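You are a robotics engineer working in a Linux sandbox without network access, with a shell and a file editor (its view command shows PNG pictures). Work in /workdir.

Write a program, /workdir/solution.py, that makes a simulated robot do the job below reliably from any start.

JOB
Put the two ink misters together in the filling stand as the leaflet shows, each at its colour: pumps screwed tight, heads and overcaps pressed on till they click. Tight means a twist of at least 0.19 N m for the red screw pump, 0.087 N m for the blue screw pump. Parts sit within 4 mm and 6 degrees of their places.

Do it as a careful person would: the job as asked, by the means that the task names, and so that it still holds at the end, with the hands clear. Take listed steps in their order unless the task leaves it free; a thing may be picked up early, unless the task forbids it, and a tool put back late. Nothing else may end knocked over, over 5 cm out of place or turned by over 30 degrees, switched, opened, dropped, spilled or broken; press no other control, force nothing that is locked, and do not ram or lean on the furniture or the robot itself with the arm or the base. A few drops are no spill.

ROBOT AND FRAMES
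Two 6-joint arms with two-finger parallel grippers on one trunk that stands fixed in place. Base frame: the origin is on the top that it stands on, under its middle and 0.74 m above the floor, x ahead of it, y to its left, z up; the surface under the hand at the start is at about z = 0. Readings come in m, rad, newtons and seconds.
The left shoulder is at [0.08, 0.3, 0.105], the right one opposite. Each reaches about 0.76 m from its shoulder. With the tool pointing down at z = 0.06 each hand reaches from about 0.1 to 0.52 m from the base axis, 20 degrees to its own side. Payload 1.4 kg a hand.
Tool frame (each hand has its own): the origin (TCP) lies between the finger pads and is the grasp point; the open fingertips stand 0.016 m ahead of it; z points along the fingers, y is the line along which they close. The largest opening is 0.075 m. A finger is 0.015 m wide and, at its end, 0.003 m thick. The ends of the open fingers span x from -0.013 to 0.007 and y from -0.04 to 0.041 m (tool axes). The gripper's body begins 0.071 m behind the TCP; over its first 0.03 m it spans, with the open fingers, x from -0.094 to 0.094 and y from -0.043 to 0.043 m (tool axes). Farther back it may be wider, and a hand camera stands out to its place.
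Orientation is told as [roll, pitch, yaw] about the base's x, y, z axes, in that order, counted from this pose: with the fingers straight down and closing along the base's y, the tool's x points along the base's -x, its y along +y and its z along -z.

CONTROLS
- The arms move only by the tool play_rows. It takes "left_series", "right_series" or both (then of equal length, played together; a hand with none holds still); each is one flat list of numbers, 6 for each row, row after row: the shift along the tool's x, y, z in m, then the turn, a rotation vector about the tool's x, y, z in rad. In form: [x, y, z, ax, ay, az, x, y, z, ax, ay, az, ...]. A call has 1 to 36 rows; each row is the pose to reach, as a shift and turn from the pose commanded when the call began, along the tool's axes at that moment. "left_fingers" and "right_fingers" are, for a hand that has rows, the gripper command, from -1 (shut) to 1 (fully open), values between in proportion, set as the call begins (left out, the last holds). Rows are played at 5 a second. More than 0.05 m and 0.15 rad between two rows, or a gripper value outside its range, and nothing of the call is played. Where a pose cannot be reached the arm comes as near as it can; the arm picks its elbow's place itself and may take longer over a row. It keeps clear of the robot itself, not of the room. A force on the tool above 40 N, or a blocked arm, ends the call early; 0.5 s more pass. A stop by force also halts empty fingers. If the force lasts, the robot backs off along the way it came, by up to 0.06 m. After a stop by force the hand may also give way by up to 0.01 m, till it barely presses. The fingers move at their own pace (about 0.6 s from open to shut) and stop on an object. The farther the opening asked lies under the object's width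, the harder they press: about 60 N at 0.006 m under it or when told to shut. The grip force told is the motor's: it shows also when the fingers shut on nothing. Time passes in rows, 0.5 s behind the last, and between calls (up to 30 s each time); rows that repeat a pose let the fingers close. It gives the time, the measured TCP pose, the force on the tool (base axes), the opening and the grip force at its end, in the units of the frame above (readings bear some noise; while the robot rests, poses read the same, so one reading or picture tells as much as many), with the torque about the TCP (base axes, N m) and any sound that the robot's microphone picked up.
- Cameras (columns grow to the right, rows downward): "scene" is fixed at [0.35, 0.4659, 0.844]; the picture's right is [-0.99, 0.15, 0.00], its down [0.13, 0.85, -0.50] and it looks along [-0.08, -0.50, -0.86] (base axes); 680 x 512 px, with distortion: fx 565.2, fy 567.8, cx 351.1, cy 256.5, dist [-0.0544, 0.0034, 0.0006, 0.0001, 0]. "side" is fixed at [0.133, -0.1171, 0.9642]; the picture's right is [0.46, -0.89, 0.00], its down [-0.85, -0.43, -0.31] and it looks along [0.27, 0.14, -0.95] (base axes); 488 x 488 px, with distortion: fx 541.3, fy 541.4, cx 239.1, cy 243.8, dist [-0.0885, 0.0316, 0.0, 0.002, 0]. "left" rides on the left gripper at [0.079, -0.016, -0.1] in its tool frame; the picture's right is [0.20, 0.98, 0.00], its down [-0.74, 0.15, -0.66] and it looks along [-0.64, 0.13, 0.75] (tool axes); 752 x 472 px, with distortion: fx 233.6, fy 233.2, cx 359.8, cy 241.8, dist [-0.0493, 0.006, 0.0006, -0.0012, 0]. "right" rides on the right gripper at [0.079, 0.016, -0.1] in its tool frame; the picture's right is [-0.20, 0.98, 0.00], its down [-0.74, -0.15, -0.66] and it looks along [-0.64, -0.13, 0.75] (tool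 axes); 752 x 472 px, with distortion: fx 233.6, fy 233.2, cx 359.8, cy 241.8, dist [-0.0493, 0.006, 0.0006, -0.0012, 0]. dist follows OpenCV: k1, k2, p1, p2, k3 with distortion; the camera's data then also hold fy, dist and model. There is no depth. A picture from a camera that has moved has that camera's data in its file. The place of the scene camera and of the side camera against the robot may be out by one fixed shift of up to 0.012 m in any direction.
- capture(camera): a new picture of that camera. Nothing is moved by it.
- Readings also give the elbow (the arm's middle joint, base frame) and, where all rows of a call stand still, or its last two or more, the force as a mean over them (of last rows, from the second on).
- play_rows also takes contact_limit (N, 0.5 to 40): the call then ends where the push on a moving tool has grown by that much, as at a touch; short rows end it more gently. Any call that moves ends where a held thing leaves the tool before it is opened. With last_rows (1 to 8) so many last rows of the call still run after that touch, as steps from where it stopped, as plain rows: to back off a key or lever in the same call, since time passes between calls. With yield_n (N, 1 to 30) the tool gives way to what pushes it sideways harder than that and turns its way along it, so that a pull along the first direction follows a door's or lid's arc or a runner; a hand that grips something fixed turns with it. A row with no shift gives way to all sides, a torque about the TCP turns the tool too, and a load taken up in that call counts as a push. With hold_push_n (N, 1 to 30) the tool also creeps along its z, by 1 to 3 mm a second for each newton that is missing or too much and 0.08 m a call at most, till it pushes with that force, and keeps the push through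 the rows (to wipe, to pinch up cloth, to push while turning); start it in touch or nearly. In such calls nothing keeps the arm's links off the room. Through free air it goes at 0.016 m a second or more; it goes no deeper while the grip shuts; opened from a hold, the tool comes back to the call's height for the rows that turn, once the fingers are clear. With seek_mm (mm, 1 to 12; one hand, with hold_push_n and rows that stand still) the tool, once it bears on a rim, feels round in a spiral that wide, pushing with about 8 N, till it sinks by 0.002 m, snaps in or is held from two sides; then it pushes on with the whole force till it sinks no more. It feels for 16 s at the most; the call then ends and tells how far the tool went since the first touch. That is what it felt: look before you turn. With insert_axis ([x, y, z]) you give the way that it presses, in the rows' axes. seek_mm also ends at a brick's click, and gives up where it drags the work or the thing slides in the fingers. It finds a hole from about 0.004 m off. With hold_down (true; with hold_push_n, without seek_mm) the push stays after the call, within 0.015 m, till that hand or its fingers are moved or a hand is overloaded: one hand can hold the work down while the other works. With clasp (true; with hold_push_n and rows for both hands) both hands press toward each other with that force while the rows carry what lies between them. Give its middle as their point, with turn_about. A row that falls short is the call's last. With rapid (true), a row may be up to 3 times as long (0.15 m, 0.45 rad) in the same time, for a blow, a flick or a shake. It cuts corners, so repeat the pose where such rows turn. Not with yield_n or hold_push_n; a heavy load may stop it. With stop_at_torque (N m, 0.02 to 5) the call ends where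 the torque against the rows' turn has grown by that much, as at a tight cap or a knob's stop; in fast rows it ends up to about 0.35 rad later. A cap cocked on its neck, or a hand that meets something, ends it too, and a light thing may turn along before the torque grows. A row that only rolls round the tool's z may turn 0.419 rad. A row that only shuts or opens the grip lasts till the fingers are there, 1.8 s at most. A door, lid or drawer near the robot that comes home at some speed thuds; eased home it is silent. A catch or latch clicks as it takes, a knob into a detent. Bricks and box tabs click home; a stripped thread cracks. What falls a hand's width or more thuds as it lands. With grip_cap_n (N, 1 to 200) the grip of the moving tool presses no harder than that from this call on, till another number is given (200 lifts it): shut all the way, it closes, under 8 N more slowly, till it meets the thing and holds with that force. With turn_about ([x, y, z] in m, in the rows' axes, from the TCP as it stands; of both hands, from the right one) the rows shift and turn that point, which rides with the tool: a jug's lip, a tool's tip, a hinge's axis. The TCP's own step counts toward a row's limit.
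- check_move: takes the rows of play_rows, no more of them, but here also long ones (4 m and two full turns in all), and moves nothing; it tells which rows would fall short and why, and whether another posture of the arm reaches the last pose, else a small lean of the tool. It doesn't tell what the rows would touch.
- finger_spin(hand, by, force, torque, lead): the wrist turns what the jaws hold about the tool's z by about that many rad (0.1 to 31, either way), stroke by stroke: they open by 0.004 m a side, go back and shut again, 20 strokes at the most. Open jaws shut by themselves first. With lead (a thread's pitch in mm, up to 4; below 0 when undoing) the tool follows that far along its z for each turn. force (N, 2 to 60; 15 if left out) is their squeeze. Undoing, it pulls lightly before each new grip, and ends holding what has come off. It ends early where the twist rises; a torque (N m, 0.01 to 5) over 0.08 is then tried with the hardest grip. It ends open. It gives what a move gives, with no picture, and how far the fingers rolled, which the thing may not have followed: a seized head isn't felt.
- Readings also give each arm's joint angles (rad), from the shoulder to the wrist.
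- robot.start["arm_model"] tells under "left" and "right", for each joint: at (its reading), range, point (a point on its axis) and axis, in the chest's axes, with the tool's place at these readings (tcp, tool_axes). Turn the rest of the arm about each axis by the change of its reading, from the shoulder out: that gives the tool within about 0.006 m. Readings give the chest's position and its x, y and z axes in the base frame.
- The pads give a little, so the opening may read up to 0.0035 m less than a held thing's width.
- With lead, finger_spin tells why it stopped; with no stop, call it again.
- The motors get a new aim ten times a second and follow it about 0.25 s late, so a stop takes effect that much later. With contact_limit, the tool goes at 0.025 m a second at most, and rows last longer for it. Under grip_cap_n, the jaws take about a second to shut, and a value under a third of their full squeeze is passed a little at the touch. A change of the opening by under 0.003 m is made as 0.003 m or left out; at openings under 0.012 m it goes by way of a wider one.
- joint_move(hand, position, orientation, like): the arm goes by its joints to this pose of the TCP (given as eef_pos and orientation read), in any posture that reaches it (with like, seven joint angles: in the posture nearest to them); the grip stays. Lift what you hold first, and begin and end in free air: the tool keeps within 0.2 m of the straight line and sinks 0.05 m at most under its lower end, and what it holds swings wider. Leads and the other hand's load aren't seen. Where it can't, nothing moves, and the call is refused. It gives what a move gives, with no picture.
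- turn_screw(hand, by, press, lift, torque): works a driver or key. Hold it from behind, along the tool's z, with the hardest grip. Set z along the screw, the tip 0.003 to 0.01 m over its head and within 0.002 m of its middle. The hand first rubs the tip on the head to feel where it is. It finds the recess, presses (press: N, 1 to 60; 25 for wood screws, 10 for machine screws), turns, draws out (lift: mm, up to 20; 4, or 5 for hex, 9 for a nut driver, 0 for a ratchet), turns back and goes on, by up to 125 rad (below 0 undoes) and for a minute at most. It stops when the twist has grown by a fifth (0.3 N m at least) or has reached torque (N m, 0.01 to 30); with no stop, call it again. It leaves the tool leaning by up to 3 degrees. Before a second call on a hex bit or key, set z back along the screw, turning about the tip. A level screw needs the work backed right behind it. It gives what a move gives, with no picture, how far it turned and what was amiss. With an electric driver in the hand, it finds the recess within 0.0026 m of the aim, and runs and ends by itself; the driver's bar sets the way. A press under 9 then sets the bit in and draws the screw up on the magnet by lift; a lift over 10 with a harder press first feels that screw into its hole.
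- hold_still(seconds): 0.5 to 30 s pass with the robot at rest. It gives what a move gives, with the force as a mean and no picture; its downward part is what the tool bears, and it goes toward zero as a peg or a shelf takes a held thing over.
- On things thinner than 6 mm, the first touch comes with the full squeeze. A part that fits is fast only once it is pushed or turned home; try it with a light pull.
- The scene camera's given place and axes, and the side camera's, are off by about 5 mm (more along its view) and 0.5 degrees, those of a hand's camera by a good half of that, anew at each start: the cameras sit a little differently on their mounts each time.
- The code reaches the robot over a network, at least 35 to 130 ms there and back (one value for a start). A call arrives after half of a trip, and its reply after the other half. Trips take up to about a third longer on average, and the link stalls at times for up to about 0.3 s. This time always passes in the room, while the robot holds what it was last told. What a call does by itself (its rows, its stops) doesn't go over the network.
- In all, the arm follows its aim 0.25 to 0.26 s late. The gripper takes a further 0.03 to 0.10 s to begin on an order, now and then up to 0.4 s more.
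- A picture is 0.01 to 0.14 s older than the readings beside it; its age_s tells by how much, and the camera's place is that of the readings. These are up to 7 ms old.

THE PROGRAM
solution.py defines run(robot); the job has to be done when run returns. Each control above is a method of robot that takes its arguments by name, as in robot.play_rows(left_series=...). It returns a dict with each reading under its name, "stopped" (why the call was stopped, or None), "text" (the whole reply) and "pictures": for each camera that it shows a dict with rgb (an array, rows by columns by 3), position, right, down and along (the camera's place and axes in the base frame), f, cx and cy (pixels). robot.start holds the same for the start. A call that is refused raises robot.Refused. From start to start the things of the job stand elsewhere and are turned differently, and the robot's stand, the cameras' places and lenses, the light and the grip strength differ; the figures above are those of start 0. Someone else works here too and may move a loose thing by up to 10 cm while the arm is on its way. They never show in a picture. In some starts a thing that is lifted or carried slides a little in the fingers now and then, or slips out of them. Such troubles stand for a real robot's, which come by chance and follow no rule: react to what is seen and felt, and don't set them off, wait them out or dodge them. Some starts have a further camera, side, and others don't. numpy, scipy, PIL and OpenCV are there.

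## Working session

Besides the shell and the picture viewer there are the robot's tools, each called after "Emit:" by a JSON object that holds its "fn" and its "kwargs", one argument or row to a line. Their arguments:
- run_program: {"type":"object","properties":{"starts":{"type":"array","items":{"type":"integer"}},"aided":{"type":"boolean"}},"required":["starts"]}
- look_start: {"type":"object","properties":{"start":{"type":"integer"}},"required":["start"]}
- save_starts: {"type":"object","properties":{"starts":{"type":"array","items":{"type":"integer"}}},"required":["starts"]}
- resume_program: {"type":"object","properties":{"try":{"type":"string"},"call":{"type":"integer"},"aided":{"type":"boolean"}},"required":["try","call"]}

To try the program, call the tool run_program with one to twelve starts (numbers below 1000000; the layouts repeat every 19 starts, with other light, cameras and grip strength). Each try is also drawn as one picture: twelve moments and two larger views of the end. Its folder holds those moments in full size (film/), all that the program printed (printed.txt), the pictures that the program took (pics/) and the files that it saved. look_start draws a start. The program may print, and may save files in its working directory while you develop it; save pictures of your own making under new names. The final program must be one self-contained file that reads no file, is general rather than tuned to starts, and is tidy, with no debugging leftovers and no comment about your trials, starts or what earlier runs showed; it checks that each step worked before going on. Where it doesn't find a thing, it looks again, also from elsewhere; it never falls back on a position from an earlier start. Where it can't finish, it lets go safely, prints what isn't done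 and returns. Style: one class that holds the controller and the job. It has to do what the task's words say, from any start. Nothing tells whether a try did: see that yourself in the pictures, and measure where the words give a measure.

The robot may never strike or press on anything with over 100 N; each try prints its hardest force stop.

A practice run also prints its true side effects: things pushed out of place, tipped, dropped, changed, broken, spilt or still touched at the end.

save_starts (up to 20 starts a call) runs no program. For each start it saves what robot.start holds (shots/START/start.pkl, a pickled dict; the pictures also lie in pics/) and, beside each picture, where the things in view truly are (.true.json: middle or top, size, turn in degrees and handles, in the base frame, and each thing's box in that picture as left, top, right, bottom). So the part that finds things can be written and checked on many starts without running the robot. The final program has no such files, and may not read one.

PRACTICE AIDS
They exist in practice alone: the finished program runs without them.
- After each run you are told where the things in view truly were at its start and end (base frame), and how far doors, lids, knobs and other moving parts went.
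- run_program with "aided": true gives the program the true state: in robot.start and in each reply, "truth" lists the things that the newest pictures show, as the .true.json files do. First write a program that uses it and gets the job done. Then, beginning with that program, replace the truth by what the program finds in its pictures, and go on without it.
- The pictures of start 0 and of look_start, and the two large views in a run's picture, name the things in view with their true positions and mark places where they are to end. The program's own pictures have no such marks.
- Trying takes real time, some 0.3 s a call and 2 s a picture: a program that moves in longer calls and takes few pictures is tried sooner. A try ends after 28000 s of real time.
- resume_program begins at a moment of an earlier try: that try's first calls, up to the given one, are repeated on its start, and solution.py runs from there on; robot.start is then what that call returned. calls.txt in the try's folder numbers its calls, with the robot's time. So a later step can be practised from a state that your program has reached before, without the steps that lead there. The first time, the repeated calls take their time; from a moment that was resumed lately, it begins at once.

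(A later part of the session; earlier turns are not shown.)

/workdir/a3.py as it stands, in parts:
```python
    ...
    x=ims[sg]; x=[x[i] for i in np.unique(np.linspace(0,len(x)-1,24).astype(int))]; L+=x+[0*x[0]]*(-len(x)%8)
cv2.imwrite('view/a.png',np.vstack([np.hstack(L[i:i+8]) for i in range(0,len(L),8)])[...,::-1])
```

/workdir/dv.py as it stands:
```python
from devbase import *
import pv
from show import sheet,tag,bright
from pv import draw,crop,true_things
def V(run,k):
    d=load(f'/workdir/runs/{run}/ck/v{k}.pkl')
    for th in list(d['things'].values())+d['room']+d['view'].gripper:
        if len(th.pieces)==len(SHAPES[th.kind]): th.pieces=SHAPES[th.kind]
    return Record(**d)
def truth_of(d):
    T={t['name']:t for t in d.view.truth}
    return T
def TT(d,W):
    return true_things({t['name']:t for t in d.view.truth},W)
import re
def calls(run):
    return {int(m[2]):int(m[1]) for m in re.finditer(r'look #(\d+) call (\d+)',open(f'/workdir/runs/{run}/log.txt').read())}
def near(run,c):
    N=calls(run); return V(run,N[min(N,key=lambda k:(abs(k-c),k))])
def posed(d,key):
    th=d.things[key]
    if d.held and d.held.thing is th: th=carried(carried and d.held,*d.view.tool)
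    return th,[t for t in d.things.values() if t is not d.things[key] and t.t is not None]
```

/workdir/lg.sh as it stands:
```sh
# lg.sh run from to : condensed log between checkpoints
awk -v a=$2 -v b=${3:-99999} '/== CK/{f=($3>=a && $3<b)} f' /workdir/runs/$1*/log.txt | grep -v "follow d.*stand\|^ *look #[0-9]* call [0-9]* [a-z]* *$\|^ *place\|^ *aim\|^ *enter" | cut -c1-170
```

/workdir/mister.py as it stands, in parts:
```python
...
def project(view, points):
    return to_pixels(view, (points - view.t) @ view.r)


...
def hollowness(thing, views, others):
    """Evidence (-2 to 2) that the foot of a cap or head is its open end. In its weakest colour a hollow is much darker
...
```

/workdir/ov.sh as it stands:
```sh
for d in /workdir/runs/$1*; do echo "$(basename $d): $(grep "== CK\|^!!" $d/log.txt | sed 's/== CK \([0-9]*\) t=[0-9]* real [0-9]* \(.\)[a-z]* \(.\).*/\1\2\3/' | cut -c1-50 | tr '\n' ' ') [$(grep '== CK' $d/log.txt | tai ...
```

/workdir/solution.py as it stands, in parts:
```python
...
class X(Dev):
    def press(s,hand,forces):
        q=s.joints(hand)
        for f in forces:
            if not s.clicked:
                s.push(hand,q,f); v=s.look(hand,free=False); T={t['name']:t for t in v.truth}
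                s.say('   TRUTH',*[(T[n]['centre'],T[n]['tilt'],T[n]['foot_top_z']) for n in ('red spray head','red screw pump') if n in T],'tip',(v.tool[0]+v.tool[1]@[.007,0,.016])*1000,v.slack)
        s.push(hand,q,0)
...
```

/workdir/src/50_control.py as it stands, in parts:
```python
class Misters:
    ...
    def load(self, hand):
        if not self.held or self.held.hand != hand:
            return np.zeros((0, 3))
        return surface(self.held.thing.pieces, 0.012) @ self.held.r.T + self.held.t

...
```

```bash
cd /workdir && sh ov.sh 034; sh lg.sh 034_start4 385 411;  sh lg.sh 034_start7 372 420 | grep -v "glide\|follow"
```

```text
034_start11: 38rb 54rb 68rb 68bb 84bb 101bb 101rp 114rp 134rp 195bp 207bp 229bp 288rh 290rh 302rh 318rh !!  the red head doesn't click 336rh !!  the red head doesn't click 355rh !!  the red head doesn't click 371rh !!  the red head doesn't click 392rh !!  the red head doesn't click 408rh !!  the red head doesn't click 424rh !!  the red head doesn't click 442rh !!  the red head doesn't click  [831s]
034_start4: 38rb 53rb 67rb 67bb 79bb 92bb 92rp 105rp !!  the red pump doesn't go in 177rp 227rp 287bp 302bp 322bp 383rh 385rh !!  the left arm was stopped: stopped in row 7 (le 399rh 410rh !!  there is no room to grip the red head 410bh 410bh 421bh 436bh 436rh !!  there is no room to grip the red head 436rh !!  there is no room to grip the red head 436rh !!  there is no room to grip the red head 436rh !!  there is no room to grip the red head 436rh !!  there is no room to grip the red head  [1136s]
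034_start5: 38rb 51rb 74rb 74bb 88bb 103bb 103rp 118rp 143rp 218bp 230bp 255bp 317rh 317rh 330rh 349rh 349bh 349bh 361bh 378bh 378rc 384rc 401rc 419rc 432bc 432bc !!  things have moved 448bc !!  things have moved 451bc 466bc 491bc  [1020s]
034_start6: 38rb 55rb 70rb 70bb 87bb 104bb 104rp 118rp !!  the red pump doesn't go in 186rp 208rp 282bp 297bp 319bp 392rh 394rh 406rh 425rh 425bh 425bh 439bh 462bh 462rc 464rc 475rc 498rc 514bc 522bc 535bc 546bc 557bc 576bc  [1258s]
034_start7: 38rb 58rb 78rb 78bb 91bb 105bb 105rp 118rp 138rp 202bp 215bp 237bp 299rh 299rh 311rh 335rh 335bh 335bh 351bh 364bh 364rc 366rc 381rc !!  the right arm was stopped: stopped in row 9 (r 383rc 389rc 402rc !!  the left arm was stopped: stopped in row 13 (l 404rc 409rc 423rc 433rc 444rc 461rc 476bc 483bc 498bc !!  the blue cap isn't seen on its place 515bc 531bc 570bc  [1200s]
034_start8: 38rb 52rb 73rb 73bb 88bb 110bb 110rp 125rp 152rp 226bp 240bp 265bp 330rh 333rh 347rh 367rh 367bh 367bh 379bh 395bh 395rc 395rc 407rc 436rc 451bc 451bc 464bc 474bc 489bc 524bc  [1127s]
== CK 385 t=1035 real 844 red head
pick red_head
 grip 386 left 0.03 p [257.3 -47.3 159. ] l17 F [-1.4  2.3 -1.2] Mz 0.0 op 30.4 g0
 fly 387 left . p [265.7 -62.6  54.1] l9 F [ 1.1 -2.6 -0.3] Mz 0.03 op 30.4 g0
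 follow d [-0.1  0.1 -0. ] sup 0.88 red head [263.1 -67.8   8. ] t0.0 TRUE [263.1 -67.8   8.5] t0 y2
 glide 389 err [ 2.3  1.2 -2.6] p [264.7 -65.1  42.8] l10 F [ 1.3 -2.3  0.4] Mz 0.0 op 30.4 g0
 follow d [-0.1  0.1 -0. ] sup 0.87 red head [263.  -67.7   8. ] t0.0 TRUE [263.1 -67.8   8.5] t0 y2
 glide 392 err [ 1.3 -1.   5.4] p [263.1 -67.   32.9] l11 F [-0.2  0.4  2. ] Mz 0.0 op 30.4 g0
 follow d [-0.1  0.3 -0. ] sup 0.84 red head [262.9 -67.4   8. ] t0.0 TRUE [263.1 -67.8   8.5] t0 y2
 glide 394 err [ 0.7  0.6 -0.4] p [262.2 -65.2  27.4] l10 F [-0.9 -0.2  0.9] Mz 0.05 op 30.4 g0
 follow d [ 0.1  0.4 -0. ] sup 0.81 red head [263.  -67.1   8. ] t0.0 TRUE [263.1 -67.8   8.5] t0 y2
 grip 396 left 0 30 p [263.1 -64.4  24.5] l10 F [-1.1  1.2  1.5] Mz 0.01 op 13.3 g32
 [398 play_rows] stopped in row 7 (left hand): the held thing left the tool; the commanded pose is now the measured one ['stopped in row 7 (left hand): the held thing lef
!!  the left arm was stopped: stopped in row 7 (left hand): the held thing left the tool; the commanded pose is now the measured one
recover
 release
  grip 399 left 0.03 p [261.5 -62.1  53.6] l9 F [ 0.7 -0.3  0.1] Mz 0.0 op 29.9 g0
== CK 399 t=1065 real 873 red head
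look_at [263.7 -64.1  44.4]
 fly 401 left . p [276.7 -13.6 162.3] l33 F [ 1.5 -1.2  1.1] Mz 0.01 op 29.9 g0
 look #106 call 402 left  ['red head']
look_at [278.4 -89.3  15. ]
 fly 403 left . p [223.9 -88.  141. ] l34 F [-0.4  0.6  0.7] Mz -0.05 op 29.9 g0
found red head [278.7 -89.9   8. ] t0.0 TRUE [264.1 -67.8   8.5] t0 y2
tell_ends red_head
 look_at [278.7 -89.9  23.4] [  -0.    0. 1000.]
  fly 405 left . p [270.3 -74.6 159.3] l18 F [-1.3  2.9 -1.6] Mz 0.0 op 29.9 g0
 follow d [ 0.1 -0.   0. ] sup 0.80 red head [278.8 -89.9   8. ] t0.0 TRUE [264.1 -67.8   8.5] t0 y2
 look_at [278.8 -89.9  23.4] [  -0.    0. 1000.]
  fly 407 left . p [269.9 -75.  159.3] l18 F [-1.8  2.7 -1.1] Mz 0.02 op 29.9 g0
 follow d [-0.  -0.2  0. ] sup 0.82 red head [278.8 -90.1   8. ] t0.0 TRUE [264.1 -67.8   8.5] t0 y2
 look_at [278.8 -90.1  23.4] [  -0.    0. 1000.]
  fly 409 left . p [270.3 -75.5 159.5] l18 F [-1.8  2.6 -2. ] Mz 0.02 op 29.9 g0
 follow d [-0.   0.2 -0. ] sup 0.80 red head [278.8 -89.9   8. ] t0.0 TRUE [264.1 -67.8   8.5] t0 y2
== CK 410 t=1083 real 887 red head
pick red_head
!!  there is no room to grip the red head
recover
== CK 410 t=1083 real 929 blue head
tell_ends blue_head
== CK 410 t=1083 real 929 blue head
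pick blue_head
 grip 411 left 0.03 p [270.8 -76.8 159.9] l18 F [-1.2  1.7 -0.8] Mz -0.01 op 29.9 g0
 fly 412 left . p [287.9 250.6  62.9] l10 F [0.5 0.2 0.8] Mz 0.01 op 29.9 g0
 follow d [-0.1  0.1 -0. ] sup 0.85 blue head [288.  247.8   8. ] t0.0 TRUE [288.1 248.2   8.5] t0 y-70
 glide 414 err [ 0.1  0.1 -3.1] p [286.3 249.5  42.3] l10 F [ 0.8 -0.1  1.4] Mz -0.02 op 29.9 g0
 follow d [-0.1  0.4 -0. ] sup 0.82 blue head [287.9 248.2   8. ] t0.0 TRUE [288.1 248.2   8.5] t0 y-70
 glide 417 err [0.1 0.8 1.2] p [286.  249.1  28.9] l10 F [-0.1 -0.2  0.4] Mz -0.04 op 29.9 g0
 follow d [-0.   0.2 -0. ] sup 0.75 blue head [287.8 248.5   8. ] t0.0 TRUE [288.1 248.2   8.5] t0 y-70
 grip 419 left 0 30 p [284.8 248.2  27.1] l10 F [0.7 0.7 3.3] Mz 0.01 op 13.3 g31
 glide 421 err [-1.6  0.9 -0.3] p [283.2 249.2  57.6] l9 F [ 0.2 -0.6 -1.2] Mz -0.01 op 13.3 g31
== CK 381 t=986 real 757 red cap
put
  [382 play_rows] stopped in row 9 (right hand): the held thing left the tool; the commanded pose is now the measured one ['heard: thud', 'stopped in row 9 (right hand): 
!!  the right arm was stopped: stopped in row 9 (right hand): the held thing left the tool; the commanded pose is now the measured one
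recover
 release
  grip 383 right 0.0415 p [299.3 134.8 200.5] l42 F [ 0.5  0.2 -0.2] Mz 0.01 op 41.2 g0
== CK 383 t=991 real 761 red cap
look_at [305.1 137.1 192.4]
 fly 385 right . p [ 256.3 -361.2  168.8] l5 F [0.7 0.9 0.1] Mz -0.04 op 41.2 g0
 fly 386 left . p [294.1 146.1 239.9] l32 F [-0.4 -0.4 -0.7] Mz -0.01 op 30.0 g0
 look #100 call 387 left  ['red cap']
look_at [391.6 252.9  21. ]
 fly 388 left . p [352.4 290.7 141.9] l33 F [ 2.5 -0.4  0. ] Mz 0.02 op 30.0 g0
found red cap [376.7 256.5  21. ] t90.0 TRUE [387.7 238.   20. ] t90 y77
tell_ends red_cap
== CK 389 t=1007 real 772 red cap
pick red_cap
 grip 390 left 0.047 p [353.3 290.9 141.8] l33 F [ 0.3 -1.3 -0.7] Mz 0.02 op 47.1 g0
 fly 391 left . p [393.9 256.4  83.2] l1 F [ 0.5  0.1 -0.2] Mz 0.0 op 47.1 g0
 grip 400 left 0 12 p [389.7 251.3  28.2] l0 F [1.  1.2 1.5] Mz -0.04 op 30.8 g9
== CK 402 t=1055 real 810 red cap
put
 set_aside
   [403 play_rows] stopped in row 13 (left hand): the held thing left the tool; the commanded pose is now the measured one ['heard: thud', 'stopped in row 13 (left hand):
!!  the left arm was stopped: stopped in row 13 (left hand): the held thing left the tool; the commanded pose is now the measured one
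recover
 release
  grip 404 left 0.047 p [344.8 198.  136.3] l1 F [ 0.1 -0.1 -0.5] Mz 0.0 op 47.1 g0
== CK 404 t=1069 real 832 red cap
look_at [344.6 197.2 129.5]
 fly 406 left . p [338.2 205.6 185. ] l33 F [1.6 0.5 1.3] Mz 0.04 op 47.1 g0
 look #106 call 407 left  ['red cap']
look_at [414. 264.  21.]
 fly 408 left . p [385.2 309.7 146.4] l33 F [ 0.6 -0.6  1.1] Mz 0.01 op 47.1 g0
found red cap [403.3 275.   21. ] t90.0 TRUE [403.4 252.9  20.7] t89 y46
tell_ends red_cap
== CK 409 t=1076 real 839 red cap
pick red_cap
 grip 410 left 0.0415 p [386.  309.5 145.5] l34 F [-0.2 -0.2 -0.1] Mz 0.05 op 41.0 g0
 fly 411 left . p [414.1 264.3  82.3] l1 F [-0.4 -0.4  0.2] Mz -0.02 op 41.0 g0
 grip 421 left 0 12 p [413.  264.6  27.2] l0 F [-2.7  1.4 -0.1] Mz -0.01 op 25.3 g12
```

```bash
cd /workdir && python3 - <<'E'
from dv import *
ims=[]
for c in (388,397,402,404,406,410):
    d=near('034_start4',c); v=d.view
    p=np.array([.2787,-.0899,.015]) if c>400 else np.array([.263,-.0678,.015])
    u,w=project(v,p); im=cv2.resize(cv2.getRectSubPix(v.rgb,(100,100),(float(u),float(w))),(300,300),interpolation=cv2.INTER_CUBIC); cv2.putText(im,str(v.n),(3,15),0,.5,(255,255,0)); ims.append(im)
    print(c,[(t['centre'],t['tilt']) for t in v.truth if t['name']=='red spray head'],len(v.truth))
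cv2.imwrite('view/a.png',np.vstack([np.hstack(ims[:3]),np.hstack(ims[3:])])[...,::-1])
s=load('runs/034_start4/ck/s410.pkl'); th=s['things']['head','red']; print(th.t*1000,th.r[:,2],th.facing)
others=[t for t in s['things'].values() if t is not th]+s['room']
for v in s['views'][-5:]: print(v.number,v.hand,v.t*1000,'%.2f'%hollowness(th,[v],others))
print(s['things']['rack',None].t,s['things']['stand',None].t)
E
```

```text
388 [([0.258, -0.068, 0.015], 0)] 14
397 [([0.259, -0.068, 0.015], 0)] 14
402 [] 0
404 [] 0
406 [] 0
410 [] 0
[278.77 -89.92  21.  ] [ 0. -0. -1.] True
106 left [292.15 110.42 203.71] -0.58
107 left [ 100.03 -102.82  180.48] 0.46
108 left [199.61  10.89 230.69] 0.40
109 left [200.07  10.99 230.55] 0.85
110 left [200.11  10.74 230.43] 0.15
[ 0.38 -0.14  0.01] [0.28 0.1  0.01]
```

View /workdir/view/a.png

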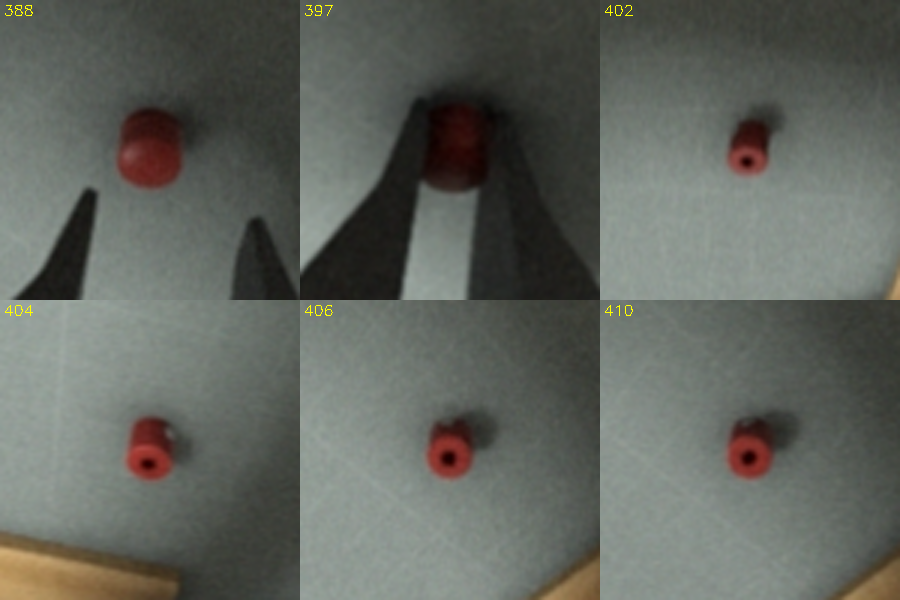

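```bash
cd /workdir && for k in 4 6; do awk '/== CK/{f=($0~/red pump/)} f' runs/034_start$k/log.txt | grep -B3 "push.* \. 7 " | grep "hold\|follow\|push" | sed 's/ sup [0-9./ ]*//; s/red //; s/Mz.*//; s/follow d \[[^]]*\]//; s/  */ /g' | paste - - - | cut -c1-230; echo; done; sh lg.sh 034_start7 498 532 | grep -v "glide\|follow"; sh lg.sh 034_start5 432 451 | grep -v glide
```

```text
 hold SLID [-1.3 0.1 -1.9] [-0. -0.2 0. ]pump [286.5 145.8 104.4] t1.0 TRUE [286.3 146. 104.5] t1 y-48	 bottle [286.8 146.1 12. ] t0.0 TRUE [287.1 146.2 12. ] t0 y-97	 push 122 right . 7 p [283.1 143.8 116.5] l30 F [-0.5 0.1 6.7] 
 holdpump [286. 145.5 105.1] t0.9 TRUE [286.5 145.8 105.5] t2 y-48	 bottle [286.6 145.9 12. ] t0.1 TRUE [287.1 146.2 12. ] t0 y-97	 push 139 right . 7 p [284.2 143.3 115.9] l30 F [0.4 0.1 9.1] 
 holdpump [287.9 146.7 105.6] t0.8 TRUE [288.5 146.8 105.5] t2 y-48	 bottle [287. 145.8 12. ] t0.1 TRUE [287.1 146.2 12. ] t0 y-95	 push 153 right . 7 p [286. 142.8 116.2] l30 F [ 0. -0.2 8. ] 
 holdpump [285.4 146.8 103.5] t0.7 TRUE [285.3 147. 103.5] t1 y-48	 bottle [287.1 145.9 12. ] t0.1 TRUE [287.1 146.2 12. ] t0 y-95	 push 163 right . 7 p [284.5 144. 116.4] l30 F [0.2 0.4 9.4] 
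 holdpump [288.3 145.1 102. ] t0.4 TRUE [288.3 145. 102.5] t1 y-48	 bottle [287.4 146. 12.1] t0.1 TRUE [287.1 146.2 12. ] t0 y-95	 push 173 right . 7 p [286.2 142.5 116. ] l30 F [0.4 0.5 8.4] 
 holdpump [286.9 145.9 105.3] t0.7 TRUE [287.3 146. 105.5] t1 y-48	 bottle [287.4 145.7 12.1] t0.1 TRUE [288.1 146.2 12. ] t0 y-95	 push 193 right . 7 p [286. 144.1 116.3] l30 F [1.2 1.4 8.8] 
 holdpump [287.2 145.4 104.8] t0.9 TRUE [287.3 145. 105.5] t1 y-48	 bottle [287.5 145.6 12.1] t0.1 TRUE [288.1 146.2 12. ] t0 y-94	 push 204 right . 7 p [285.2 144.3 115.7] l30 F [0.5 1.1 8.4] 
 holdpump [288.7 146.5 104.4] t0.8 TRUE [289.3 147. 104.5] t1 y-48	 bottle [287.7 145.4 12.1] t0.2 TRUE [288.1 146.2 12. ] t0 y-93	 push 222 right . 7 p [285.1 144.2 112.6] l30 F [-0.4 0.6 9.4] 

 holdpump [327.4 42.9 103.2] t0.7 TRUE [327.4 43. 103.5] t1 y-40	 bottle [327.1 43.3 12. ] t0.1 TRUE [327.2 44.2 12. ] t0 y-96	 push 133 right . 7 p [324.2 41.6 115.7] l30 F [0.6 0.2 8.4] 
 holdpump [326.5 42.7 103.1] t0.8 TRUE [326.4 43. 103.5] t1 y-40	 bottle [327. 44. 12.] t0.1 TRUE [327.2 44.2 12. ] t0 y-97	 push 143 right . 7 p [323.3 40.3 116. ] l30 F [ 0.2 -0.8 8.6] 
 holdpump [327.8 46.1 105.7] t0.9 TRUE [328.6 45.9 105.5] t2 y-40	 bottle [326.8 44.3 12. ] t0.2 TRUE [327.2 44.2 12. ] t0 y-97	 push 153 right . 7 p [325.4 41.2 115.9] l30 F [ 1.1 -0.2 10. ] 
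 holdpump [326.3 44.9 105.5] t0.9 TRUE [325.4 45. 105.5] t1 y-40	 bottle [327.5 43.6 12.1] t0.2 TRUE [327.2 44.2 12. ] t0 y-96	 push 167 right . 7 p [322. 42.8 116.1] l30 F [-0.4 -0.5 10.1] 
 holdpump [328.8 43.9 102.4] t0.7 TRUE [328.4 44. 102.5] t1 y-41	 bottle [327.3 44.3 12.1] t0.2 TRUE [328.2 45.2 12. ] t0 y-96	 push 182 right . 7 p [323.9 41.4 116.1] l30 F [0.5 0.1 8.4] 
 holdpump [328.7 44.4 105.1] t0.9 TRUE [328.4 44. 105.5] t1 y-40	 bottle [327.6 44.3 12.1] t0.3 TRUE [328.2 45.2 12. ] t0 y-96	 push 203 right . 7 p [324.7 41.5 112.5] l29 F [-0.2 0.2 7.9] 

== CK 498 t=1311 real 1022 blue cap
put
 fly 499 left . p [272.6  55.5 167.5] l49 F [ 1.2 -2.4  0.1] Mz 0.02 op 23.9 g14
   hold SLID [-1.2 -1.  -0.3] [ 0.1 -0.1  0.1] sup 0.72 /44 blue cap [280.1  56.7 145.6] t1.7 TRUE [281.7  57.1 144.5] t2 y-172
   hold sup 0.76 /42 blue cap [278.1  59.6 133.2] t1.3 TRUE [278.7  60.2 132.5] t2 y-171
  swing 504 left [-12.4  -0.5  20.1] 0.01317 p [271.1  55.8 140.6] l50 F [ 0.5  1.3 -0.1] Mz -0.01 op 23.9 g15
   hold sup 0.79 /40 blue cap [278.4  58.4 118.1] t1.9 TRUE [279.7  58.2 117.5] t2 y-171
   hold sup 0.75 /41 blue cap [278.5  58.5 116.8] t1.3 TRUE [279.5  59.1 115.5] t1 y-171
  swing 511 left [-12.4  -0.4  19.7] 0.01378 p [272.9  56.  128.5] l51 F [-1.   1.2  2.1] Mz 0.0 op 23.9 g14
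 release
  grip 513 left 0.0415 p [272.8  55.2 125.6] l51 F [-0.3  0.6  0.7] Mz -0.01 op 42.0 g0
 inspect sup 0.57/36 blue cap [279.9  58.4 106.5] t1.7 TRUE [279.2  59.1 105.5] t0 y-170 
!!  the blue cap isn't seen on its place
recover
== CK 515 t=1356 real 1055 blue cap
look_at [272.2  58.7 141.9]
 fly 516 left . p [264.9  67.8 189.5] l32 F [ 0.  -0.5 -0.8] Mz -0.02 op 42.0 g0
found blue cap [277.6  61.5 105.8] t8.9 TRUE [279.2  59.1 105.5] t0 y-170
pick blue_cap
 grip 518 left 0.0415 p [265.7  66.9 191.4] l32 F [ 0.2 -1.   0.3] Mz -0.01 op 42.0 g0
 fly 519 left . p [277.7  64.4 174.7] l22 F [-0.4  2.2 -1.7] Mz -0.04 op 42.0 g0
 grip 529 left 0 12 p [278.2  62.2 127. ] l21 F [-1.8  1.4 -0.5] Mz -0.01 op 24.9 g16
== CK 531 t=1393 real 1079 blue cap
put
 fly 532 left . p [277.7  60.3 169.9] l28 F [ 0.9 -0.8  1.7] Mz 0.03 op 24.9 g17
   hold SLID [-3.1  0.  -5. ] [ 0.1 -0.7  0.2] sup 0.45 0.60 0.42 0.24 0.23 /49 blue cap [278.7  57.9 154.4] t0.5 TRUE [282.3  57.1 148.7] t8 y-180
   hold sup 0.54 0.56 0.47 0.51 0.29 /40 blue cap [278.3  60.9 132.4] t1.0 TRUE [281.6  60.1 126.7] t9 y-180
  swing 539 left [ 6.  -0.1 14.6] 0.01243 p [278.9  62.9 133.9] l28 F [-1.3  1.1  0.3] Mz 0.0 op 24.9 g17
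   hold sup 0.49 0.60 0.63 0.64 0.38 /35 blue cap [279.1  60.1 118.8] t1.6 TRUE [282.1  59.1 113.6] t7 y-180
   hold SLID [3.1 0.3 4.1] [0.  2.8 0. ] sup 0.50 0.64 0.70 0.69 0.48 /38 blue cap [279.6  60.9 111.8] t1.7 TRUE [282.6  59.1 110.7] t9 y-179
   hold sup 0.54 0.58 0.56 0.37 0.33 /39 blue cap [279.8  58.6 116.9] t1.1 TRUE [283.4  58.1 116.8] t12 y-179
  swing 549 left [ 8.2 -0.1 19.2] 0.01386 p [284.1  54.5 136. ] l33 F [-1.5  1.4  5.2] Mz 0.0 op 24.9 g17
  swing 551 left [ 8.2 -0.1 19.2] -0.008 p [281.5  56.3 143.4] l34 F [ 0.5 -0.2  1.1] Mz -0.02 op 24.9 g17
   hold sup 0.51 0.52 0.53 0.28 0.30 /43 blue cap [284.5  53.8 123.2] t2.6 TRUE [287.7  53.1 122.9] t13 y-179
   hold sup 0.56 0.60 0.57 0.35 0.34 /38 blue cap [280.5  56.7 117.2] t1.2 TRUE [284.4  56.1 116.8] t12 y-179
   hold sup 0.59 0.62 0.60 0.38 0.35 /37 blue cap [279.8  58.7 116.5] t1.1 TRUE [283.4  58.1 115.8] t12 y-179
   hold sup 0.55 0.54 0.59 0.37 0.36 /38 blue cap [280.1  60.7 116.8] t1.1 TRUE [283.4  60.1 116.8] t12 y-179
   hold sup 0.54 0.55 0.54 0.37 0.32 /38 blue cap [278.6  60.6 117.4] t1.1 TRUE [282.4  60.1 116.8] t12 y-179
  swing 566 left [ 8.1 -0.3 19.1] 0.01442 p [279.5  62.7 127.4] l31 F [-1.3  2.6  3. ] Mz 0.02 op 24.9 g16
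 release
  grip 568 left 0.0415 p [279.9  62.3 122.8] l30 F [-0.9  0.7 -0.3] Mz 0.03 op 41.8 g0
 inspect sup 0.88/46 blue cap [279.7  59.2 105.4] t0.0 TRUE [280.2  59.1 105.5] t0 y-177 
== CK 432 t=1130 real 890 blue cap
tell_ends blue_cap
== CK 432 t=1130 real 890 blue cap
pick blue_cap
 grip 433 left 0.0415 p [344.1   5.5 184.2] l22 F [-2.4  2.8 -1.9] Mz -0.03 op 41.6 g0
 fly 434 left . p [385.9 -96.9  76.9] l39 F [ 1.  -1.   0.7] Mz -0.03 op 41.6 g0
 follow d [-0.7 -0.3 -0. ] sup 0.83 blue cap [ 407.5 -100.5   21. ] t90.0 TRUE [ 407.7 -101.    21. ] t90 y176
 follow d [0.1 0.3 0. ] sup 0.70 blue cap [ 407.6 -100.2   21. ] t90.0 TRUE [ 407.7 -101.    21. ] t90 y176
 follow d [-0.9  1.6 -0. ] sup 0.58 0.59 blue cap [406.7 -98.6  21. ] t90.0 TRUE [ 407.7 -101.    21. ] t90 y176
 follow d [0. 0. 0.] sup 0.58 0.57 blue cap [406.7 -98.6  21. ] t90.0 TRUE [ 407.7 -101.    21. ] t90 y176
 look #120 call 445 left UNGAUGED 
 follow d [-1.8  2.  -0. ] sup 0.58 0.59 blue cap [404.9 -96.6  21. ] t90.0 TRUE [ 407.7 -101.    21. ] t90 y176
!!  things have moved
recover
 push 446 left . 0 p [385.2 -97.   28.2] l40 F [-1.3  2.  -1.2] Mz 0.02 op 41.6 g0
 grip 447 left 0.0416 p [385.1 -97.1  28.3] l40 F [-1.3  1.8 -0.7] Mz 0.0 op 41.6 g0
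== CK 448 t=1161 real 910 blue cap
pick blue_cap
 grip 449 left 0.0415 p [384.7 -96.1  72.7] l40 F [ 0.1 -1.  -1. ] Mz 0.02 op 41.6 g0
 fly 450 left . p [382.2 -99.4  86.1] l31 F [ 0.  -0.3  0.5] Mz 0.0 op 41.6 g0
 follow d [ 2.7 -3.6  0. ] sup 0.59 0.91 blue cap [ 407.5 -100.2   21. ] t90.0 TRUE [ 407.7 -101.    21. ] t90 y176
!!  things have moved
recover
```

```bash
cd /workdir && ls && wc -l src/*.py && cat build.sh && cat src/10_head.py
```

```text
__pycache__
a1.py
a2.py
a3.py
a4.py
an1.py
an2.py
an3.py
an4.py
an5.py
build.sh
cam.py
dev.py
devbase.py
devbase_old.py
dv.py
ed.py
fresh.sh
grid.py
kin.py
lg.sh
mister.py
mon.sh
mon.txt
ov.sh
p1.txt
p2.txt
pics
pv.py
res.sh
runs
shots
show.py
solution.py
src
start0
t1.py
t2.py
t3.py
t4.py
view
  188 src/10_head.py
  185 src/20_view.py
  139 src/30_shapes.py
  211 src/40_seeing.py
  134 src/45_planning.py
  784 src/50_control.py
 1641 total
cd /workdir; cat src/*.py > mister.py
"""Puts the two ink misters together in the filling stand."""
from contextlib import suppress
from itertools import product
from types import SimpleNamespace as Record

import cv2
import numpy as np
from scipy.spatial import ConvexHull

HANDS = ("left", "right")
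JOINTS = [0, 1, 3, 4, 5, 6]
UP = np.array([0.0, 0.0, 1.0])
DOWN = np.diag([-1.0, 1.0, -1.0])
MAT_Z = 0.008
GRID = 0.02

# The parts in the leaflet's order: their size, where and how hard they are gripped (height on the part, depth in the
# fingers), how far they are lifted, and the height of their foot when they are home.
PARTS = {
    "bottle": Record(width=0.034, length=0.086, height=0.058, depth=0.004, force=20, lift=0.055, seat=0.012),
    "pump": Record(width=0.027, length=0.030, height=0.0115, depth=0.009, force=18, lift=0.085, seat=0.089),
    "head": Record(width=0.014, length=0.013, height=0.0075, depth=0.0125, force=30, lift=0.03, seat=0.114),
    "cap": Record(width=0.0255, length=0.031, height=0.017, depth=0.008, force=12, lift=0.045, seat=0.104),
}
HOLES = {"red": np.array([-0.045, 0.008, 0.004]), "blue": np.array([0.045, 0.008, 0.004])}
HOOKS = {"red": np.array([-0.033, 0, 0]), "blue": np.array([0.033, 0, 0])}
STAND_Z, RACK_Z, NECK_Z, STEP_Z, STEM_Z, HEAD_Z = 0.038, 0.082, 0.098, 0.111, 0.119, 0.127
# What has to clear a rim on the way in: the height on the part, the rim's height, how closely it is aimed, how deep it
# is led, with what push, and how far below the rim it is then.
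ENTRIES = {"bottle": [(0, STAND_Z, 0.0006, 0.008, 0, 0.003)],
           "pump": [(-0.063, NECK_Z, 0.0015, 0.009, 0, 0.002), (0, NECK_Z, 0.0006, 0.005, 7, 0.0017)],
           "head": [(0, STEM_Z, 0.0004, 0.008, 0, 0.0017)],
           "cap": [(0, HEAD_Z, 0.0012, 0.007, 0, 0.002), (0, STEP_Z, 0.0006, 0.008, 0, 0.0017)]}
THREAD = 0.006
GRIP_Z = 0.105
WRIST_FRICTION = 0.11
TIGHT = {"red": 0.19, "blue": 0.087}

# The joints: stiffness (N m / rad), friction as the lag that it causes, and a shaking that frees them of it (rad).
STIFFNESS = np.array([80.0, 80.0, 80.0, 10.0, 10.0, 10.0])
FRICTION = np.array([0.006, 0.014, 0.017, 0.015, 0.015, 0.013])
SHAKE = (np.linspace(1, 0.15, 26) * (-1) ** np.arange(26))[:, None] * [0.022, 0.05, -0.054, 0.05, 0.048, 0.044]
LINK_MASSES = (1.24, 0.85, 0.46, 0.35, 0.6)
WRIST = np.array([-0.044, 0.0, -0.165])

# Errors of an arm: base shift and turn, joint zeros, sag, backlash, gear ratio, camera shift and turn.
ERROR_MEAN = np.r_[0, 0, -0.002, 0, -0.012, 0, np.zeros(6), 0, 0.001, 0.0006, 0.0055, 0.004, 0,
                   -0.003, -0.0008, -0.0005, -0.0004, -0.0018, -0.0012, np.zeros(12)]
ERROR_SPREAD = np.r_[0.02, 0.02, 0.005, 0.005, 0.008, 0.3, 0.006, 0.006, 0.006, 0.03, 0.03, 0.03,
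                     1e-5, 0.0005, 0.0005, 0.002, 0.002, 1e-5, [0.0006] * 6, [0.004] * 6,
                     [0.003] * 3, [0.005] * 3]
SURVEY = ((0.28, 0.32, 0.165, -0.3, 0.05, 0), (0.25, 0.3, 0.17, 0.6, 0.1, 0), (0.22, 0.27, 0.17, -0.7, 0.1, -0.3),
          (0.22, 0.17, 0.165, -0.3, 0.05, -0.5), (0.3, 0.16, 0.175, -1.2, 0.25, -0.9), (0.38, 0.22, 0.165, -1.5, 0.2, 0.3),
          (0.36, 0.3, 0.17, -0.8, 0.3, -0.6), (0.26, 0.36, 0.165, -0.6, 0.05, 0))
POSE_NOISE = np.diag([0.0005, 0.0005, 0.0003, 0.0012, 0.001, 0.0015]) ** 2


# ---------------------------------------------------------------- geometry

def unit(v):
    v = np.asarray(v, float)
    return v / np.maximum(np.linalg.norm(v, axis=-1, keepdims=True), 1e-12)


def turn(w):
    """Rotation matrices of rotation vectors."""
    w = np.asarray(w, float)
    angle = np.linalg.norm(w, axis=-1)[..., None, None]
    k = np.cross(np.eye(3), unit(w)[..., None, :])
    return np.eye(3) + np.sin(angle) * k + (1 - np.cos(angle)) * (k @ k)


def turn_of(r):
    """Rotation vectors of rotation matrices."""
    v = np.stack([r[..., 2, 1] - r[..., 1, 2], r[..., 0, 2] - r[..., 2, 0], r[..., 1, 0] - r[..., 0, 1]], -1) / 2
    angle = np.arctan2(np.linalg.norm(v, axis=-1), (np.trace(r, axis1=-2, axis2=-1) - 1) / 2)
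    return unit(v) * angle[..., None]


def inverse(r):
    return np.swapaxes(r, -1, -2)


def apply(r, v):
    return (r @ np.asarray(v, float)[..., None])[..., 0]


def about(axis, angle):
    return turn(np.asarray(angle, float)[..., None] * np.eye(3)[axis])


def nearest_rotation(m):
    u, _, vt = np.linalg.svd(m)
    return u @ vt


def righting(axis):
    """The least turn that sets an axis upright."""
    return turn(unit(np.cross(axis, UP)) * np.arccos(np.clip(axis[2], -1, 1)))


def wrap(x, period):
    return (x + period / 2) % period - period / 2


# ---------------------------------------------------------------- arms

def make_arm(start, hand):
    model = start["arm_model"][hand]
    chest, axes = np.array(start["chest position"]), nearest_rotation(np.array(start["chest axes"]).T)
    return Record(at=np.array(model["at"])[JOINTS], limits=np.array(model["range"])[JOINTS],
                  points=np.array(model["point"])[JOINTS] @ axes.T + chest,
                  axes=unit(np.array(model["axis"])[JOINTS] @ axes.T),
                  tcp=axes @ model["tcp"] + chest, tool=axes @ nearest_rotation(np.array(model["tool_axes"]).T),
                  errors=ERROR_MEAN.copy(), spread=np.diag(ERROR_SPREAD ** 2), shots=[])


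def chain(arm, q):
    """The tool's place and axes, and a point and the direction of every joint's axis."""
    steps = turn(arm.axes * (q - arm.at)[..., None])
    r, t = np.eye(3), np.zeros(np.shape(q)[:-1] + (3,))
    points, axes = [], []
    for i in range(6):
        points.append(apply(r, arm.points[i]) + t)
        r = r @ steps[..., i, :, :]
        axes.append(apply(r, arm.axes[i]))
        t = points[-1] - apply(r, arm.points[i])
    return apply(r, arm.tcp) + t, r @ arm.tool, np.stack(points, -2), np.stack(axes, -2)


def jacobian(p, points, axes):
    return inverse(np.concatenate([np.cross(axes, p[..., None, :] - points), axes], -1))


def gravity_torques(arm, q):
    p, r, points, axes = chain(arm, q)
    centres = [(points[..., i, :] + points[..., i + 1, :]) / 2 for i in range(1, 5)]
    centres.append(points[..., 5, :] + 0.04 * r[..., 2])
    torques = np.zeros(np.shape(q))
    for k, (centre, mass) in enumerate(zip(centres, LINK_MASSES)):
        moments = np.cross(centre[..., None, :] - points, -9.81 * mass * UP)
        torques[..., :k + 2] += (moments * axes).sum(-1)[..., :k + 2]
    return torques


def true_chain(arm, q, play=0.0):
    """Like chain, with the arm's calibrated errors; play tells which side of its backlash a joint is on."""
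    e = arm.errors
    p, r, points, axes = chain(arm, q + e[6:12] + e[12:18] * gravity_torques(arm, q) + e[18:24] * play
                               + e[24:30] * (q - arm.at))
    tilt = turn(e[3:6])
    return p @ tilt.T + e[:3], tilt @ r, points @ tilt.T + e[:3], axes @ tilt.T


def solve_joints(arm, p, r, q=None, model=true_chain, rounds=12):
    """Joint angles for tool poses, and how far (rad) they stay inside their limits; below 0 is out of reach."""
    p = np.asarray(p, float)
    shape = np.broadcast_shapes(p.shape[:-1], r.shape[:-2])
    if q is None:
        q = np.broadcast_to(arm.at, shape + (6,)).copy()
        wrist = p + apply(r, WRIST) - arm.points[0]
        rest = arm.points[4] - arm.points[0]
        swing = np.arctan2(wrist[..., 1], wrist[..., 0]) - np.arctan2(rest[1], rest[0])
        spin = inverse(about(2, swing) @ arm.tool) @ r
        q[..., 0] += swing * arm.axes[0, 2]
        q[..., 5] += (np.arctan2(spin[..., 1, 0] - spin[..., 0, 1], spin[..., 0, 0] + spin[..., 1, 1])
                      * (arm.axes[5] @ arm.tool[:, 2]))
    weights = np.array([1, 1, 1, 0.2, 0.2, 0.2])
    for _ in range(rounds):
        p1, r1, points, axes = model(arm, q)
        miss = np.concatenate([p - p1, turn_of(r @ inverse(r1))], -1) * weights
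        if np.abs(miss).max() < 1e-5:
            break
        j = jacobian(p1, points, axes) * weights[:, None]
        step = apply(inverse(j), np.linalg.solve(j @ inverse(j) + 2e-6 * np.eye(6), miss[..., None])[..., 0])
        q = q + step * np.minimum(1, 0.5 / (np.abs(step).max(-1, keepdims=True) + 1e-12))
    room = np.minimum(q - arm.limits[:, 0], arm.limits[:, 1] - q).min(-1)
    return q, np.where(np.linalg.norm(miss, axis=-1) < 3e-4, room, -1.0)


def hand_pose(heading, lean=0.0, lean_heading=None):
    """Tool axes with the camera looking toward heading and the fingers leaning from straight down."""
    heading = np.asarray(heading, float)
    way = heading if lean_heading is None else np.asarray(lean_heading, float)
    axis = np.stack([np.sin(way), -np.cos(way), 0 * way], -1)
    return turn(axis * np.asarray(lean, float)[..., None]) @ about(2, heading) @ DOWN
```

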